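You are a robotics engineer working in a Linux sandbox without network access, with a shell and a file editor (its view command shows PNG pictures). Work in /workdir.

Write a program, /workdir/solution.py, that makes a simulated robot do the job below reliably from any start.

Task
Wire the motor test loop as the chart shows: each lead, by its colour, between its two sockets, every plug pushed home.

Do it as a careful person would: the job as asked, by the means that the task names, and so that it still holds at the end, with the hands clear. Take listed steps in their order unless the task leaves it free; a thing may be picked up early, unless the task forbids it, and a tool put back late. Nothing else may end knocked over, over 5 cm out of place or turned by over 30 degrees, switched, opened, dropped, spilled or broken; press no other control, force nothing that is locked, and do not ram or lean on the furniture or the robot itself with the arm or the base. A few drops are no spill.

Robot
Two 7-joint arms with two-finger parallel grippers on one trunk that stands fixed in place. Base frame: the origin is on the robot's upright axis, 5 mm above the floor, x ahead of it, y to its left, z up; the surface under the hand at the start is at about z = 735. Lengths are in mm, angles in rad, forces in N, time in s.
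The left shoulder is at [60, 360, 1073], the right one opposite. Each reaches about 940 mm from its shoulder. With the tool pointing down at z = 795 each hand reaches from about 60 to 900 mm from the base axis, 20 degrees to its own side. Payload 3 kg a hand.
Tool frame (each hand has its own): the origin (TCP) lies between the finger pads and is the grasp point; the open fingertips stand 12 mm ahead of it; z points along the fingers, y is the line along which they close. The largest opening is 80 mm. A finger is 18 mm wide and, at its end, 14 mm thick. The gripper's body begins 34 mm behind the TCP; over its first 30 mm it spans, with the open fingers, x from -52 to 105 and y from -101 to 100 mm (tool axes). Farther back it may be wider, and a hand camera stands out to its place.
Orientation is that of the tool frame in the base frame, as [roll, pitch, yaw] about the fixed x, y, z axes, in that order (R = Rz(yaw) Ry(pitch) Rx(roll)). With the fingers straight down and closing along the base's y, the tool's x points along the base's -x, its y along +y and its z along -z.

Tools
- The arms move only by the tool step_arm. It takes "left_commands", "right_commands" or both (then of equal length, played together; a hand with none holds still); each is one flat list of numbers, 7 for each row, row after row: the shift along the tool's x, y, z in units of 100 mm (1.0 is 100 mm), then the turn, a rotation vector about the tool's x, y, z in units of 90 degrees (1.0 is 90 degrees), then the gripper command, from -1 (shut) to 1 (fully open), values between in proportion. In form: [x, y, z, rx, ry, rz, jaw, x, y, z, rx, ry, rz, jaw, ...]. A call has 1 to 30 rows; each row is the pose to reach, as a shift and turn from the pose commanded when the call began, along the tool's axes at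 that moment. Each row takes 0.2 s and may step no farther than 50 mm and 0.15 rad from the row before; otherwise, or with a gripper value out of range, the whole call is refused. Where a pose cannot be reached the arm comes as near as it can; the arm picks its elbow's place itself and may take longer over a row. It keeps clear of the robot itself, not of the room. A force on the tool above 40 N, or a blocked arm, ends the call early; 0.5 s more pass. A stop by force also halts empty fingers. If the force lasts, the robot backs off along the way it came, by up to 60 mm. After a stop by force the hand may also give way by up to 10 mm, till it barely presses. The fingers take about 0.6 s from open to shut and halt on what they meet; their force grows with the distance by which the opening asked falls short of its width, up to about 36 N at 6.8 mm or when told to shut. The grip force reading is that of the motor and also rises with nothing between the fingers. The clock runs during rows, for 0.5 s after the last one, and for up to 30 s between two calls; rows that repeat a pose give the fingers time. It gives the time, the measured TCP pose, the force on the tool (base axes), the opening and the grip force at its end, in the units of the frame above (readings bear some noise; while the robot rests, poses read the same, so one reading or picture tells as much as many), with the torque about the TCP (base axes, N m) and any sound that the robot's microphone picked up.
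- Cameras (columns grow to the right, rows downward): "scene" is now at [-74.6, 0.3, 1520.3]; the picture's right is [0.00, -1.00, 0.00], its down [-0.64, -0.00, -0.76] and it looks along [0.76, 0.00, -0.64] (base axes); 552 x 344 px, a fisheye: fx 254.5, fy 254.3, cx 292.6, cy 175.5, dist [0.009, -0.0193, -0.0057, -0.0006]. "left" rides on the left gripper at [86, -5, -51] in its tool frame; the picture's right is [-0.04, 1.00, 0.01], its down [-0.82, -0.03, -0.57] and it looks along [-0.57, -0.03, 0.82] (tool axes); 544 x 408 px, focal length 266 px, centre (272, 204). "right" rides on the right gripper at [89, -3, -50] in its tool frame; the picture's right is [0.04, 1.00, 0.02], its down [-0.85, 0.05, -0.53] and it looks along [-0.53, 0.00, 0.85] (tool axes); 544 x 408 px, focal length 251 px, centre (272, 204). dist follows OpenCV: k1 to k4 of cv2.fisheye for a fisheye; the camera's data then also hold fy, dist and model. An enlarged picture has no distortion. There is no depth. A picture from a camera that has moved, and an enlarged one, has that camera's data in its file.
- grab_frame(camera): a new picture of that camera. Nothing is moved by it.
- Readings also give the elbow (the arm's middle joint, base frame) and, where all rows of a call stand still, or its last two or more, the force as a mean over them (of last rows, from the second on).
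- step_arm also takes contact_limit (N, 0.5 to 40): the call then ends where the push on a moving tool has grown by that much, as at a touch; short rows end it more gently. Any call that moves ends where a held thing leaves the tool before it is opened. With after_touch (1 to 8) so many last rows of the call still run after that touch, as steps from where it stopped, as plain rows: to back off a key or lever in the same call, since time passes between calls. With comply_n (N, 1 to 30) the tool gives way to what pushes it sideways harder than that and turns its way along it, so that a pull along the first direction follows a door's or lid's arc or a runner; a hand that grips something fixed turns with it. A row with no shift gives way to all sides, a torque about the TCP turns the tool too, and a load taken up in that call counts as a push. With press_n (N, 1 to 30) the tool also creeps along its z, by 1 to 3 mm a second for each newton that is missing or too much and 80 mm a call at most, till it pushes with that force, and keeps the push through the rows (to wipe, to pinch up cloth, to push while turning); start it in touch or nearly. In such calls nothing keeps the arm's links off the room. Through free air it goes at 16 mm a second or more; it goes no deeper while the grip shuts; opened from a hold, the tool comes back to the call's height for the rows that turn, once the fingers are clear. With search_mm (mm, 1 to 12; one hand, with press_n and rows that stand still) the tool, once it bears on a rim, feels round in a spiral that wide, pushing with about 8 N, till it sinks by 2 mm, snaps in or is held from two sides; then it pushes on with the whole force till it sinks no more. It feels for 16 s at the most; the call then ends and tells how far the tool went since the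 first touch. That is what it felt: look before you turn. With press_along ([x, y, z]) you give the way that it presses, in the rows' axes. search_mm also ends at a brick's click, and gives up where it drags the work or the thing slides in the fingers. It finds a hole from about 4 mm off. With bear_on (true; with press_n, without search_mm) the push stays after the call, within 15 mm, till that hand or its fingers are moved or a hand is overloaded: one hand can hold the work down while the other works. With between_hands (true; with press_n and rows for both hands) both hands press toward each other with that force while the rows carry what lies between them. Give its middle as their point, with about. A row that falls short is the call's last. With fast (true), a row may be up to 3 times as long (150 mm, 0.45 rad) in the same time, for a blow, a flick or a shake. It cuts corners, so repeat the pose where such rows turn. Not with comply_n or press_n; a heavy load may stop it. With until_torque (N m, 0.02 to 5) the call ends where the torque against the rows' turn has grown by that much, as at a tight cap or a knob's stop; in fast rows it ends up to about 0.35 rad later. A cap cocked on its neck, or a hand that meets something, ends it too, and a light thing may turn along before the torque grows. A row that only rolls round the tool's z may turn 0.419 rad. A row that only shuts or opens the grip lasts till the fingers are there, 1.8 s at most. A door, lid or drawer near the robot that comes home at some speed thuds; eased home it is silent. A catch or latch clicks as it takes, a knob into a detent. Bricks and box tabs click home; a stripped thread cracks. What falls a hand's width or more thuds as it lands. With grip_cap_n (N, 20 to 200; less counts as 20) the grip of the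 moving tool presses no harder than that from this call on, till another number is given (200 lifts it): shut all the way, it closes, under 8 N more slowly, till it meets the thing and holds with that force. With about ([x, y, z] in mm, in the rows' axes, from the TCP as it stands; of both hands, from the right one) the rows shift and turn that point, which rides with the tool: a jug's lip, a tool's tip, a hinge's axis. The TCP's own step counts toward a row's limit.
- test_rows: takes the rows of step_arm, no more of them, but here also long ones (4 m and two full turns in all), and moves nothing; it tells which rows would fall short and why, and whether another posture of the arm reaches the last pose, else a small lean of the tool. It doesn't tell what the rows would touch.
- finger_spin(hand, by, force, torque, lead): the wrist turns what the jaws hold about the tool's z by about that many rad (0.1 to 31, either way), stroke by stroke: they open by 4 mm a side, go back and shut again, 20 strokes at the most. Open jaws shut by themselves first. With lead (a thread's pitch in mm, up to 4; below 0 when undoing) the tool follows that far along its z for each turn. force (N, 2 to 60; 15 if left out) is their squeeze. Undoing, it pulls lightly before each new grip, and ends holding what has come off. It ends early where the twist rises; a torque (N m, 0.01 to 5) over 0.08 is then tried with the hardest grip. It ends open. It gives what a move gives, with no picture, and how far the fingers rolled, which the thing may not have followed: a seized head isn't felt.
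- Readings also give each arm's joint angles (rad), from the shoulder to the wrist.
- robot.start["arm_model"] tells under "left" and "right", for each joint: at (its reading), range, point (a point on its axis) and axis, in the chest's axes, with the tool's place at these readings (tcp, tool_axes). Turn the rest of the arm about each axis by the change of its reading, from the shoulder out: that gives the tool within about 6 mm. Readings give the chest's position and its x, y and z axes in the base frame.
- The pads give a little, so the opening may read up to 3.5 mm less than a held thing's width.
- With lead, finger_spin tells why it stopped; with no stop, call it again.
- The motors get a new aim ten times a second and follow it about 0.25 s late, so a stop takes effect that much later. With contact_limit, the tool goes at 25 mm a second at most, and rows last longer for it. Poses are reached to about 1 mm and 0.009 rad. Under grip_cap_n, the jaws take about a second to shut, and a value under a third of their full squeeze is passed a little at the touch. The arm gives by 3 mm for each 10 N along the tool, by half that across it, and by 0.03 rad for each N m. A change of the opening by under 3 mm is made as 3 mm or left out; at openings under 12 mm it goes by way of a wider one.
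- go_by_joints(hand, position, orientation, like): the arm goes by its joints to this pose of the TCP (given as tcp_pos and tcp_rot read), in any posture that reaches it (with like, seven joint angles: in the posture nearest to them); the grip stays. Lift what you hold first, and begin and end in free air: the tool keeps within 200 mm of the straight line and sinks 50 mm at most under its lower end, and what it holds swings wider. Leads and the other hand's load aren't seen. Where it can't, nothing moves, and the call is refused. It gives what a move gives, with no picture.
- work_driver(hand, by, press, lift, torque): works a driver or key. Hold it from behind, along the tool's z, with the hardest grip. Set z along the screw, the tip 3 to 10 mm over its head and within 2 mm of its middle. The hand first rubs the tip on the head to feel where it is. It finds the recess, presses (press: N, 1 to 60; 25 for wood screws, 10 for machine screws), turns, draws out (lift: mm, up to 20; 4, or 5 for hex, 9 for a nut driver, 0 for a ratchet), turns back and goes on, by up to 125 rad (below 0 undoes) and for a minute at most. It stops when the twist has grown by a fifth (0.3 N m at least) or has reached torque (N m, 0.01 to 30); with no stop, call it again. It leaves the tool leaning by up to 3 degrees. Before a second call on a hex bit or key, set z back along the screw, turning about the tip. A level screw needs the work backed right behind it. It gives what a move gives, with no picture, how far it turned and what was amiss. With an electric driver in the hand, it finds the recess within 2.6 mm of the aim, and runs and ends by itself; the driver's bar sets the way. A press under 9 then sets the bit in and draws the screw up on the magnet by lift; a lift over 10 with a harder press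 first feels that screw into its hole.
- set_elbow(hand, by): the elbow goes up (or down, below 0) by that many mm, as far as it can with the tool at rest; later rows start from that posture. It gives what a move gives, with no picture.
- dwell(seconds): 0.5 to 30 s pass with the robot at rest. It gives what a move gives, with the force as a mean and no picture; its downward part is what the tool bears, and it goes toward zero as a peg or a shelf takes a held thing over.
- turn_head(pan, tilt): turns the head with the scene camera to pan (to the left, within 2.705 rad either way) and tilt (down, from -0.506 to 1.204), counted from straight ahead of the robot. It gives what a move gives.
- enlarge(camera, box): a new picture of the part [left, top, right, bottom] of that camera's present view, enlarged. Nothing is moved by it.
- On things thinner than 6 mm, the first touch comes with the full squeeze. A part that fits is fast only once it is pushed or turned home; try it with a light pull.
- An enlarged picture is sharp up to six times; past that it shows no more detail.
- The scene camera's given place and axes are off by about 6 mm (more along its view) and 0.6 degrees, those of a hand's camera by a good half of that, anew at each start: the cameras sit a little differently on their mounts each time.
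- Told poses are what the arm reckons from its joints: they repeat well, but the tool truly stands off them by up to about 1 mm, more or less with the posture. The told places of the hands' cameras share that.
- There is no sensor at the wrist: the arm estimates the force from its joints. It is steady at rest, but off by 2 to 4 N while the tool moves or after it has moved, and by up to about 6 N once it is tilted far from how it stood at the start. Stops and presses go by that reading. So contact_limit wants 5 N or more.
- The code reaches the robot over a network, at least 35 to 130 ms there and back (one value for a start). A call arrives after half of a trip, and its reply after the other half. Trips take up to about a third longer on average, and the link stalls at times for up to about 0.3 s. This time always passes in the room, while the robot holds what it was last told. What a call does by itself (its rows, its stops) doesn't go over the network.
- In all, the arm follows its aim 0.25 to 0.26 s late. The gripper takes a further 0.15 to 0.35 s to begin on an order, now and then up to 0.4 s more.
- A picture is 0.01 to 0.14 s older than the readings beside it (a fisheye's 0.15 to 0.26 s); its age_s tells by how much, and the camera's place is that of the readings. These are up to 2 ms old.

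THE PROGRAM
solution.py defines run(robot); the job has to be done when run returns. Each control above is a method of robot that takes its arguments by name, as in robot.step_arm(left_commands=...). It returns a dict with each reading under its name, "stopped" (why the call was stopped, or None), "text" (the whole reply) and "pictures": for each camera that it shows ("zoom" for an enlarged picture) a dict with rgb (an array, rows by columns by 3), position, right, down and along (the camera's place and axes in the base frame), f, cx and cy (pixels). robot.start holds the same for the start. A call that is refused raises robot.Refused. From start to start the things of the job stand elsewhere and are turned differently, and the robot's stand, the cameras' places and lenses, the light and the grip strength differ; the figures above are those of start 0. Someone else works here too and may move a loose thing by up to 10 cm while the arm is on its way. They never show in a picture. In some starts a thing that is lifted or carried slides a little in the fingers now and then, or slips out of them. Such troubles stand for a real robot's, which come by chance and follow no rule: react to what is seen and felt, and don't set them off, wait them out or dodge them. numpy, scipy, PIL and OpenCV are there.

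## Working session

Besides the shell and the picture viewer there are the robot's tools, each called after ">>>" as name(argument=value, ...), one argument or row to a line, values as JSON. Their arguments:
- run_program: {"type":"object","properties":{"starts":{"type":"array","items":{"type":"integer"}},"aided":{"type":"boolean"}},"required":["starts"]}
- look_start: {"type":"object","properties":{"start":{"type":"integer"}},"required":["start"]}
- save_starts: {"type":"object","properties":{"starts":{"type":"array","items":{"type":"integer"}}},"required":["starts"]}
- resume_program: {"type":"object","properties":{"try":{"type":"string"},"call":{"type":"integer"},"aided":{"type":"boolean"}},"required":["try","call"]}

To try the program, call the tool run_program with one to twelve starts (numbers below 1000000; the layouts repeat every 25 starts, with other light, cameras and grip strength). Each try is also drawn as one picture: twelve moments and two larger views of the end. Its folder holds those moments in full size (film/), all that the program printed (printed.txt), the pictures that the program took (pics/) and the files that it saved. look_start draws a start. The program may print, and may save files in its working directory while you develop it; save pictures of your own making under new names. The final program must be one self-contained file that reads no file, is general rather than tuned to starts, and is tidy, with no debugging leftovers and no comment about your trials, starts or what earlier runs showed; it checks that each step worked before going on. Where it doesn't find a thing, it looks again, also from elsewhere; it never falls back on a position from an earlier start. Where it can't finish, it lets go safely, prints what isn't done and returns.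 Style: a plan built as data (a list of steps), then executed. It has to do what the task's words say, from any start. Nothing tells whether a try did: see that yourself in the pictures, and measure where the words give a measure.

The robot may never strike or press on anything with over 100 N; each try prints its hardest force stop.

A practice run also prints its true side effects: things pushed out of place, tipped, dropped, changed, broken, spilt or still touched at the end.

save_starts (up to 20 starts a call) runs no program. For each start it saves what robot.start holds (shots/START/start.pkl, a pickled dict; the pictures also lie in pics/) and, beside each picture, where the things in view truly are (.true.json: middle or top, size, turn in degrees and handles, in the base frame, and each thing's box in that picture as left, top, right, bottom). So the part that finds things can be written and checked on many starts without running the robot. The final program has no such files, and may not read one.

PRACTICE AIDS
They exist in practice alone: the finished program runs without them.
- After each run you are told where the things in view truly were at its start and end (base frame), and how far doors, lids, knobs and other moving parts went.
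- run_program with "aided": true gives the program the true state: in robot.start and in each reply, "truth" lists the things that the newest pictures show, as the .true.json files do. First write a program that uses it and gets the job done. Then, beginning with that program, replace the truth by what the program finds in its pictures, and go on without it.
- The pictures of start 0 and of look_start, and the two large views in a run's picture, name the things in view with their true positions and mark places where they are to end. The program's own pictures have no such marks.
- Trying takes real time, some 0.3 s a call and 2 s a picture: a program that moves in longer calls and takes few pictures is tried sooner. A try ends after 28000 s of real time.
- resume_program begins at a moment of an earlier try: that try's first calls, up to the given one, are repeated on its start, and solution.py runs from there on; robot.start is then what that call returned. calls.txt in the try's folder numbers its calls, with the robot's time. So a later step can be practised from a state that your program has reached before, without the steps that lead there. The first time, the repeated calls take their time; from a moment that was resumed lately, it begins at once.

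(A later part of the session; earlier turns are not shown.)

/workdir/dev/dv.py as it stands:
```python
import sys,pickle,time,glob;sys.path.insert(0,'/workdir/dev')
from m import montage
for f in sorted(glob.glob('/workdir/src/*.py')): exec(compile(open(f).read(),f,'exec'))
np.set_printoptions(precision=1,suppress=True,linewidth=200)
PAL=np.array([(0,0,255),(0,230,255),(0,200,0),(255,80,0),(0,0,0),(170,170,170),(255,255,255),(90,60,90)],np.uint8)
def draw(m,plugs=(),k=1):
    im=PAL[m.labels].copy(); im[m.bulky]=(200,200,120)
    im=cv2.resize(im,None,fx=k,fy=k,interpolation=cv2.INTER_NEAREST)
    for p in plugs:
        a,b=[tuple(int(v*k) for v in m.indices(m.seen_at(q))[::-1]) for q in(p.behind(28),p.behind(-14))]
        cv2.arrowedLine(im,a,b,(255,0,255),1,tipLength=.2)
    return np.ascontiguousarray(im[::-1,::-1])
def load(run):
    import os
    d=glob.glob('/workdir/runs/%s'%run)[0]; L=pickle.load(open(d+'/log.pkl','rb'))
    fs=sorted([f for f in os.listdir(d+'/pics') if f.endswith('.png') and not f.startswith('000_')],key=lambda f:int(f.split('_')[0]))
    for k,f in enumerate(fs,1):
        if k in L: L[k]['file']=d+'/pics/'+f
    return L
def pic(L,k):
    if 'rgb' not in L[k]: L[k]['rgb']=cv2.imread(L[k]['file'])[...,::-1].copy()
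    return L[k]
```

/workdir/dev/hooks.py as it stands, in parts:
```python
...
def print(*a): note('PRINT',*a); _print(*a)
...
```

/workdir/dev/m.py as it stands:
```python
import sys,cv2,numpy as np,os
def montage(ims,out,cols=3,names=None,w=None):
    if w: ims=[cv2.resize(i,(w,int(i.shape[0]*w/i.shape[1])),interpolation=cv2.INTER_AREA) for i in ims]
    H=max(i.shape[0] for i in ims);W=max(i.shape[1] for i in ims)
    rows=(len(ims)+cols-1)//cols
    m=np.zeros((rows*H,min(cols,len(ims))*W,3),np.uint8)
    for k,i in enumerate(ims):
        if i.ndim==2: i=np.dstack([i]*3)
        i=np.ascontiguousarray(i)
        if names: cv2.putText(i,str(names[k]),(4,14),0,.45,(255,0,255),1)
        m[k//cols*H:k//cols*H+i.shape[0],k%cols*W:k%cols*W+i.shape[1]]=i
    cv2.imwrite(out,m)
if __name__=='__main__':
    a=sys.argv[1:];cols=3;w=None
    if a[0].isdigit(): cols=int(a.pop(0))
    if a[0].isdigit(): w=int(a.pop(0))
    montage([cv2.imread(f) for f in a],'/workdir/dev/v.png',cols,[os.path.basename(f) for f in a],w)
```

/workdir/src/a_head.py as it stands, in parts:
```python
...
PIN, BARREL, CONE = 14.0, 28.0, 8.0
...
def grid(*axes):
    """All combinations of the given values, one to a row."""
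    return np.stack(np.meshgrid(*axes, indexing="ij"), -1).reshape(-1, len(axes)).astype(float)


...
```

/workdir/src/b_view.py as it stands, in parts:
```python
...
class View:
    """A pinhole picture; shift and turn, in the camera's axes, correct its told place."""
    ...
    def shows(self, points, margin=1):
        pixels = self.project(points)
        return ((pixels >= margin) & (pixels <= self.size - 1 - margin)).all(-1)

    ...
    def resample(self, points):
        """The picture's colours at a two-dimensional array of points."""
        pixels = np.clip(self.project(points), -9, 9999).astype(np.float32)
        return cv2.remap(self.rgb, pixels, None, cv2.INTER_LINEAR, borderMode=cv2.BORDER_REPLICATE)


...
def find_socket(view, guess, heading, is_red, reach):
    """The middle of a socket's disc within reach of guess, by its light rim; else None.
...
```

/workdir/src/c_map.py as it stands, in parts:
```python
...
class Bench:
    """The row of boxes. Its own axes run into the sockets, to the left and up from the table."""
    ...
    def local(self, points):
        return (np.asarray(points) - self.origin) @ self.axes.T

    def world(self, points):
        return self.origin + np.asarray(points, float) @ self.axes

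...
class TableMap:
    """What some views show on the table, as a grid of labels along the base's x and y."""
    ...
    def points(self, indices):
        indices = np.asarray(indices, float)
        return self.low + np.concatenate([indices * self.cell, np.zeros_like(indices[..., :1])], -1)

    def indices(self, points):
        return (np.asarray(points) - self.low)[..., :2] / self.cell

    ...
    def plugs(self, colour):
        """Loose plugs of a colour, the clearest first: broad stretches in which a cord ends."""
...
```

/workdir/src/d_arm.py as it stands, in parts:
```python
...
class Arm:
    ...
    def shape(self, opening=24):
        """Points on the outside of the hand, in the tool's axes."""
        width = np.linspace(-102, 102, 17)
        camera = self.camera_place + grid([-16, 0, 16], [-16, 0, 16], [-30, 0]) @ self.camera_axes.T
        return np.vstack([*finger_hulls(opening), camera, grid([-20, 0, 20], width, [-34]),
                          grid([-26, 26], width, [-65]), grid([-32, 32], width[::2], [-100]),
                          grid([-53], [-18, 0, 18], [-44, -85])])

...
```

```bash
cd /workdir && for d in runs/015_*; do grep -v "own \|press \|it sank" $d/trace.txt | cut -c1-150; done; python3 dev/m.py 2 700 $(for d in runs/015_*; do for f in $d/map*.png; do python3 -c "import cv2,sys; print(sys.argv[1]) if cv2.imread(sys.argv[1]).shape[1]>800 else 0" $f; done; done)
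```

```text
 11   12 {'red': [1, 3], 'yellow': [2, 7], 'green': [6, 9], 'blue': [5, 8], 'black': [0, 4]}
 41   51 sockets [784.9 -41.8 735.5] -5.7 head [-1.  -1.3 -8.9] [ 0.1  0.1 -1. ] [array([-0.3,  3.6,  1. ]), array([-0.5,  1.7,  2.8])] true table [73
 44   51 len [np.float64(534.2569081586214), np.float64(533.6329558667311)]
 50   62   took rise 0.8 op 9.2 grip 36 [0.4 0.8 0.9]
 52   64 lift True [-160. -181.   65.] [0.8 0.7 0.5] [[-159, -191, 54, 90]]
 54   68 lift True [-150. -181.  124.] [-0.8  0.3 -0.4] [[-147, -190, 113, 90]]
 56   70 lift True [-139. -181.  183.] [-0.9 -0.4  0. ] [[-134, -189, 172, 90]]
 58   73 lift True [-129. -181.  243.] [-0.4  0.2  0.5] [[-122, -187, 232, 90]]
 60   76 lift True [-119. -181.  302.] [ 0.   1.2 -0.1] [[-111, -186, 291, 90]]
 62   79 lift True [-109. -181.  361.] [-0.8  0.  -1. ] [[-100, -185, 350, 90]]
 64   82 lift True [ -99. -181.  421.] [-0.6 -0.3 -0.2] [[-88, -183, 410, 90]]
 66   85 lift True [ -89. -181.  480.] [-0.8 -0.4 -0.7] [[-79, -180, 469, 90]]
 69   87 dwell [ -89. -181.  480.] [-0.8 -0.4 -0.7] [[-156, -138, 24, 9], [-79, -180, 469, 90]]
 71   90 over [-168. -289.  479.] [-1.3  1.  -0.4] [[-186, -222, 25, 13], [-158, -288, 469, 90]]
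 73   91 over [-168. -289.  479.] [-1.3  1.  -0.4] [[-196, -240, 24, 14], [-158, -288, 469, 90]]
 73   91 lam 305 [-170.   15.] [-110.1  -23.4]
 76   94 land [-169. -239.  399.] [ 0.  -0.6 -0.8] [[-216, -247, 7, 76], [-158, -238, 388, 90]]
 78   96 land [-168. -188.  349.] [-0.4  1.  -0.4] [[-214, -237, 5, 90], [-159, -187, 337, 90]]
 80   98 land [-169. -137.  297.] [-1.8  0.5  0.1] [[-213, -236, 5, 90], [-159, -137, 286, 90]]
 82  100 land [-170.  -87.  247.] [-0.2 -0.2 -0.1] [[-213, -237, 5, 90], [-160, -85, 236, 90]]
 84  102 land [-170.  -36.  195.] [-0.8  0.4  0.6] [[-211, -236, 5, 90], [-160, -35, 184, 90]]
 86  103 land [-170.   16.  144.] [-1.   0.1 -0.1] [[-209, -234, 5, 90], [-161, 16, 133, 90]]
 88  105 land [-141.   -4.  105.] [-1.4 -0.5  0.1] [[-207, -232, 5, 90], [-132, -3, 94, 90]]
 90  106 land [-110.  -23.   64.] [-1.  -0.8 -1.9] [[-206, -230, 5, 90], [-101, -22, 54, 90]]
102  120   plugged p45 [[-11, -22, 32, 90]]
108  125 len [np.float64(515.4146866734527), np.float64(511.9128212113885)]
114  138   took rise 0.1 op 9.2 grip 36 [0.6 0.1 1.1]
116  140 lift True [-140.  218.   65.] [ 1.9  0.1 -0.5] [[-136, 226, 55, 90], [-130, -224, 5, 90]]
118  144 lift True [-131.  218.  134.] [ 0.3  0.1 -0.1] [[-125, 226, 123, 90], [-130, -216, 5, 90]]
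120  147 lift True [-123.  219.  203.] [-0.5 -0.7  1.2] [[-116, 225, 193, 89], [-137, -169, 5, 90]]
122  151 lift True [-115.  219.  272.] [ 0.2  0.1 -0.3] [[-107, 224, 262, 90], [-139, -117, 5, 90]]
124  154 lift True [-107.  219.  341.] [ 0.7  0.2 -0.8] [[-97, 223, 331, 90], [-144, -55, 5, 90]]
126  157 lift True [-98. 219. 411.] [ 0.7 -0.1  1.3] [[-88, 221, 401, 90], [-140, -2, 14, 57]]
128  161 lift True [-90. 220. 480.] [ 0.2  0.3 -0.6] [[-79, 220, 470, 90], [-145, 161, 26, 13]]
131  162 dwell [-90. 220. 480.] [ 0.2  0.3 -0.6] [[-80, 220, 470, 90], [-144, 185, 24, 11]]
133  164 over [-30. 238. 480.] [-1.  -0.2 -1.1] [[-19, 238, 470, 90], [-120, 209, 25, 8]]
135  165 over [-30. 238. 480.] [-1.  -0.2 -1.1] [[-20, 239, 469, 90], [-109, 216, 24, 8]]
135  165 lam 200 [-230.  236.] [-109.8  106.8]
138  169 land [-80. 238. 400.] [-0.5  0.1 -0.2] [[-70, 238, 389, 90], [-135, 216, 7, 76]]
140  170 land [-130.  238.  350.] [ 0.1 -0.6 -1.3] [[-120, 238, 340, 90], [-137, 213, 5, 90]]
142  172 land [-179.  238.  300.] [ 1.  -0.5  0. ] [[-169, 237, 289, 90], [-137, 212, 5, 90]]
144  174 land [-230.  237.  250.] [0.2 0.5 0.7] [[-220, 237, 240, 90], [-136, 215, 5, 90]]
146  176 land [-200.  204.  204.] [ 0.2 -1.   0.7] [[-190, 204, 194, 90], [-136, 215, 5, 90]]
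148  177 land [-169.  172.  158.] [-0.8 -0.9  0.4] [[-159, 172, 148, 90], [-136, 214, 5, 90]]
150  179 land [-140.  140.  111.] [-0.4 -0.4  0.7] [[-129, 140, 101, 90], [-135, 213, 5, 90]]
152  180 land [-110.  107.   65.] [ 0.1 -0.6  1.2] [[-100, 107, 55, 90], [-135, 200, 5, 89]]
164  194   plugged p72 [[-12, 107, 33, 89], [-135, 199, 5, 88]]
170  199 len [np.float64(511.3659555736081), np.float64(515.1917284368369)]
172  204 Traceback (most recent call last):
  File "solution.py", line 1425, in run
    try: _run(_R(robot))
         ~~~~^^^^^^^^^^^
  File "solution.py", line 1447, in _run
    g=[g for g in pl.barrel_grasps(t,[arm],p) if g.can_plug][0]
      ~~~~~~~~~~~~~~~~~~~~~~~~~~~~~~~~~~~~~~~~~~~~~~~~~~~~~~^^^
IndexError: list index out of range

172  204 real time 326
 11   14 {'red': [1, 3], 'yellow': [2, 7], 'green': [6, 9], 'blue': [5, 8], 'black': [0, 4]}
101  140 sockets [753.9 226.6 745.4] 14.1 head [ 0.9  1.8 -5.7] [-0.4 -0.6 -0.7] [array([-4.2,  2.6,  1.3]), array([-2.5,  2.5, -3.8])] true table [74
104  140 len [np.float64(250.08469354455536), np.float64(182.668656822306)]
104  140 no grasp blue
107  140 len [np.float64(509.6757436936066), np.float64(510.4209495714125)]
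113  152   took rise -0.7 op 9.9 grip 31 [ 0.  -1.4  1.7]
115  155 lift True [-161.  318.   65.] [-0.1 -0.8 -2. ] [[-163, 329, 56, 91], [-124, -144, 5, 90]]
117  158 lift True [-151.  312.  124.] [-0.6 -0.9 -0.9] [[-151, 323, 115, 91], [-123, -141, 5, 90]]
119  161 lift True [-142.  307.  183.] [-0.6 -2.1 -1.7] [[-138, 317, 174, 91], [-116, -122, 5, 90]]
121  164 lift True [-132.  301.  243.] [-0.7 -0.1 -1.5] [[-126, 310, 234, 91], [-110, -88, 6, 90]]
123  168 lift True [-122.  295.  301.] [-0.8 -0.4 -2.7] [[-115, 302, 293, 91], [-104, -38, 6, 89]]
125  171 lift True [-112.  290.  362.] [-0.3 -1.2 -2.5] [[-103, 295, 353, 90], [-107, 18, 9, 73]]
127  174 lift True [-101.  285.  420.] [-0.4 -1.  -2.7] [[-92, 288, 412, 94], [-113, 60, 19, 45]]
129  177 lift True [-92. 278. 480.] [-0.7 -0.8 -2.6] [[-82, 280, 472, 97], [-157, 204, 25, 15]]
132  179 dwell [-92. 278. 480.] [-0.7 -0.8 -2.6] [[-157, 206, 25, 17]]
134  181 over [-32. 234. 480.] [-0.6 -0.3 -2.3] [[-145, 206, 25, 14]]
136  182 over [-32. 234. 480.] [-0.6 -0.3 -2.3] [[-145, 206, 25, 15]]
136  182 lam 200 [-230.  236.] [-108.9  105.3]
139  186 land [-82. 235. 400.] [-1.1  0.1 -1. ] [[-126, 209, 7, 80]]
141  187 land [-131.  235.  350.] [-0.7  0.  -1.1] [[-123, 203, 5, 90]]
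143  189 land [-181.  235.  300.] [ 0.8  0.4 -0.7] [[-127, 198, 6, 90]]
145  191 land [-231.  235.  249.] [-0.4  0.1 -1.2] [[-127, 198, 6, 90]]
147  193 land [-201.  203.  203.] [-0.9 -0.8 -0.7] [[-127, 198, 6, 90]]
149  195 land [-170.  170.  157.] [-1.6 -0.3 -0.6] [[-127, 198, 6, 90]]
151  196 land [-140.  138.  110.] [-1.   0.2 -1.5] [[-127, 198, 6, 90]]
153  198 land [-109.  105.   65.] [-0.7  0.5  0.1] [[-127, 198, 6, 90]]
165  215   plugged p76 [[-11, 107, 33, 91], [-127, 198, 6, 90]]
171  222 len [np.float64(513.3420012411362), np.float64(513.578486747625)]
177  234   took rise -0.3 op 9.9 grip 31 [ 1.4 -0.8  0.6]
179  237 lift True [-261.  -95.   65.] [-0.4 -0.9  0.4] [[-262, -104, 56, 90]]
181  240 lift True [-237.  -95.  124.] [ 0.  -2.1 -1.7] [[-235, -105, 115, 90]]
183  244 lift True [-212.  -96.  183.] [-0.1 -0.9 -0.7] [[-208, -104, 175, 94]]
185  247 lift True [-187.  -95.  243.] [-1.   0.1 -1.1] [[-181, -103, 234, 94]]
187  250 lift True [-163.  -95.  302.] [-2.3 -1.2 -1.8] [[-156, -101, 293, 94]]
189  253 lift True [-138.  -95.  361.] [-0.4 -1.  -1.7] [[-129, -100, 352, 94]]
191  257 lift True [-113.  -96.  421.] [-0.5 -0.8 -3. ] [[-104, -98, 412, 94]]
193  260 lift True [-89. -95. 479.] [ 0.7 -1.3  0. ] [[-79, -95, 471, 94]]
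196  262 dwell [-89. -95. 479.] [ 0.7 -1.3  0. ] [[-178, -45, 25, 14]]
198  265 over [-180. -249.  480.] [ 1.4 -2.5 -1.2] [[-206, -167, 26, 15]]
200  267 over [-180. -249.  480.] [ 1.4 -2.5 -1.2] [[-212, -186, 24, 19]]
200  267 lam 40 [-160.  -215.4] [-109.1  153.8]
203  270 land [-160. -214.  410.] [-0.9 -1.8  0. ] [[-227, -196, 8, 76]]
205  272 land [-151. -154.  352.] [ 0.8 -0.4  0.9] [[-229, -191, 5, 90]]
207  274 land [-143.  -92.  295.] [ 1.  -3.1 -0.1] [[-223, -190, 5, 90]]
209  276 land [-134.  -31.  236.] [-1.4 -2.5  0.4] [[-222, -190, 5, 90]]
211  278 land [-126.   30.  179.] [-0.8 -2.4 -0.5] [[-218, -188, 5, 90]]
213  280 land [-117.   92.  122.] [-0.9 -1.3 -1.8] [[-217, -187, 5, 90]]
214  282   reply  {'right hand out of reach, approached as far as the arm can': 'row 4 (row 4: the arm is stretched; short by 8.0 mm and 0.0 rad)'} [0
214  282 setback the right arm did not get there (out of reach)
223  297 real time 391
```

View /workdir/dev/v.png

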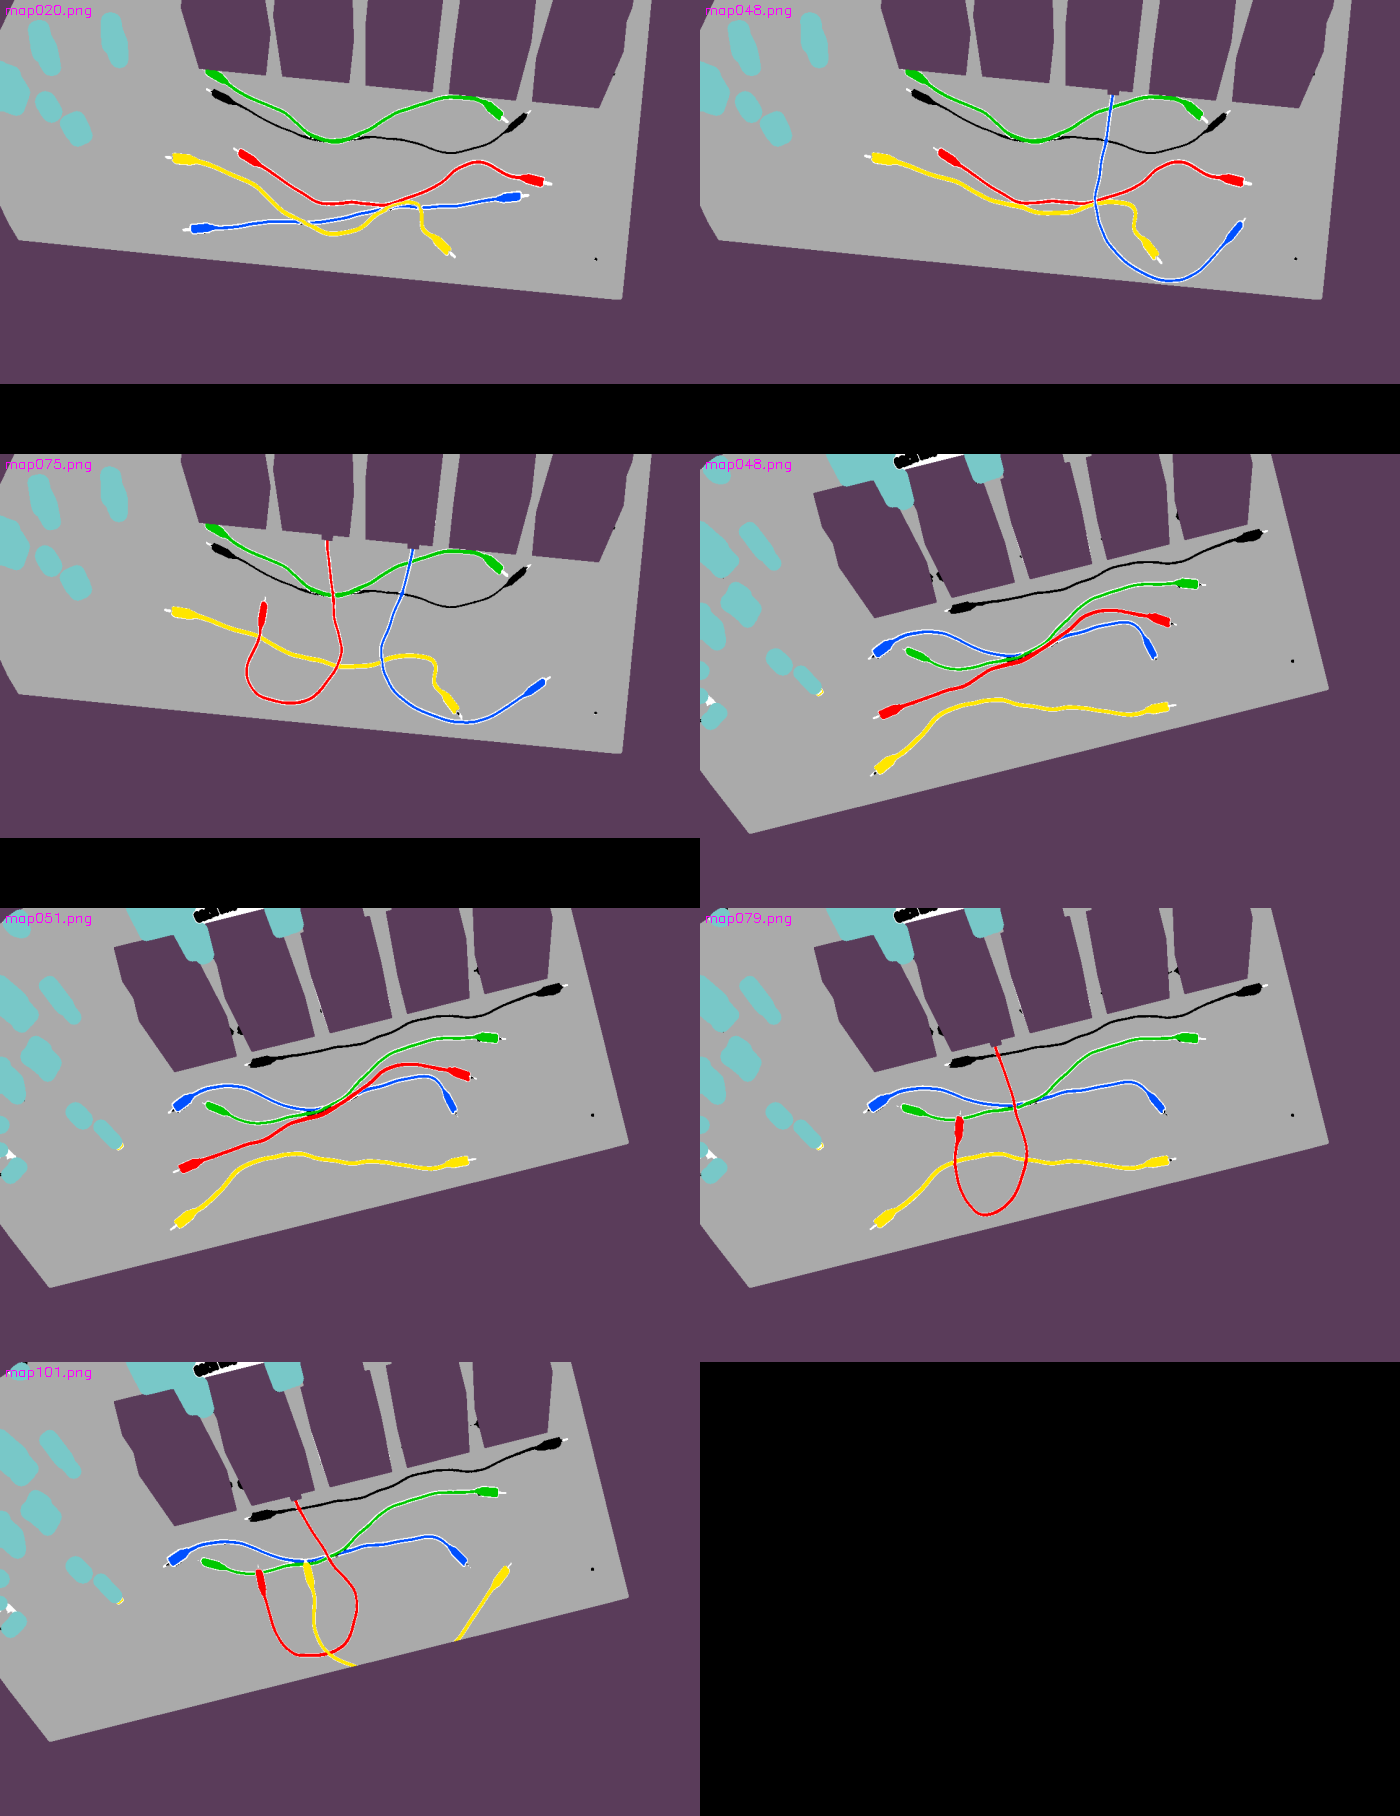

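```bash
cd /workdir && cat >> dev/dv.py <<'E'
def bench_of(L):
    b=Bench(L['job']['sockets']); b.origin=L['job']['origin']; b.outline=L['job']['outline']; return b
def survey_of(L,k):
    b=bench_of(L); V=[View(pic(L,i),*L['job']['head']) for i in(k-2,k-1,k)]; seated=L['seated',k]
    plug=grid([-BARREL-CONE,0],[-7,7],[-7,7])@b.axes
    return b,V,TableMap(b,V,b.world(grid([-420,75],[-460,580],[0])),1.0,3.5,[b.sockets[s]+plug for s in seated]),seated
E
cat > dev/t8.py <<'E'
exec(open('/workdir/dev/dv.py').read())
ims=[]
for run,k,spots in(('013_start0',23,[(-45,272),(-40,-188)]),('013_start0',126,[(-27,-234)]),('013_start1',166,[(-120,48)]),('013_start1',23,[(-54,189)]),('013_start1',149,[(-172,-260)])):
    L=load(run); b,V,m,_=survey_of(L,k)
    for s in spots:
        c=b.world([*s,3.5]); i=np.round(m.indices(c)).astype(int); idx=np.indices((90,90)).transpose(1,2,0)+i-45
        v=[v for v in V if v.shows(c,30)][0]; im=v.resample(m.points(idx))
        lab=PAL[m.labels[idx[...,0],idx[...,1]]]
        print(run,k,im[45,45],np.median(im.reshape(-1,3),0),[round(float(p.score),2) for p in m.plugs('black')])
        ims.append(cv2.resize(np.vstack([im[::-1,::-1,::-1].astype(np.uint8),lab[::-1,::-1]]),None,fx=3,fy=3,interpolation=cv2.INTER_NEAREST))
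montage(ims,'dev/v.png',6)
E
python3 dev/t8.py
cat > dev/t7.py <<'E'
exec(open('/workdir/dev/dv.py').read())
L=load('015_start15'); b=bench_of(L)
for k in range(4,18):
    if L[k]['f']>300: continue
    v=View(pic(L,k),L[k]['shift'])
    print(k,L[k]['cam'],b.local(L[k]['pose'][0]),[(n,find_socket(v,g+[5,5,0],b.heading,n%2,42) is not None) for n,g in enumerate(b.sockets) if v.shows(g,12)])
E
python3 dev/t7.py
```

```text
013_start0 23 [43.8 39.8 36.6] [127.  113.2  64.4] [0.83, 0.68]
013_start0 23 [44.  38.2 35. ] [128.7 111.2  63.8] [0.83, 0.68]
013_start0 126 [39.8 35.3 31.8] [113.9  96.4  57.4] []
013_start1 166 [31.  26.5 24.1] [139.2 112.4  71.2] []
013_start1 23 [34.2 30.4 29.4] [131.8 109.2  70.3] [0.83, 0.62]
013_start1 149 [38.1 30.1 28.9] [153.  128.3  84.4] [0.63]
5 left [-86.4 296.1  70.8] [(0, True), (1, True), (2, False)]
7 left [-89.  186.3  69.4] [(0, True), (1, True), (2, True), (3, True)]
8 left [-91.9  54.8  69.4] [(2, True), (3, True), (4, True), (5, True)]
9 left [-94.2 -77.2  69.7] [(4, True), (5, True), (6, True), (7, True)]
10 left [ -96.7 -208.2   69.4] [(6, True), (7, True), (8, True), (9, True)]
11 left [ -99.  -319.4   69.6] [(8, True), (9, True)]
13 right [ -98.8 -319.1   70.1] [(8, True), (9, True)]
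15 right [ -96.8 -208.2   69.4] [(6, True), (7, True), (8, True), (9, True)]
16 right [-94.4 -76.9  69.4] [(4, True), (5, True), (6, True), (7, True)]
17 right [-91.6  54.6  69.1] [(2, True), (3, True), (4, True), (5, True)]
```

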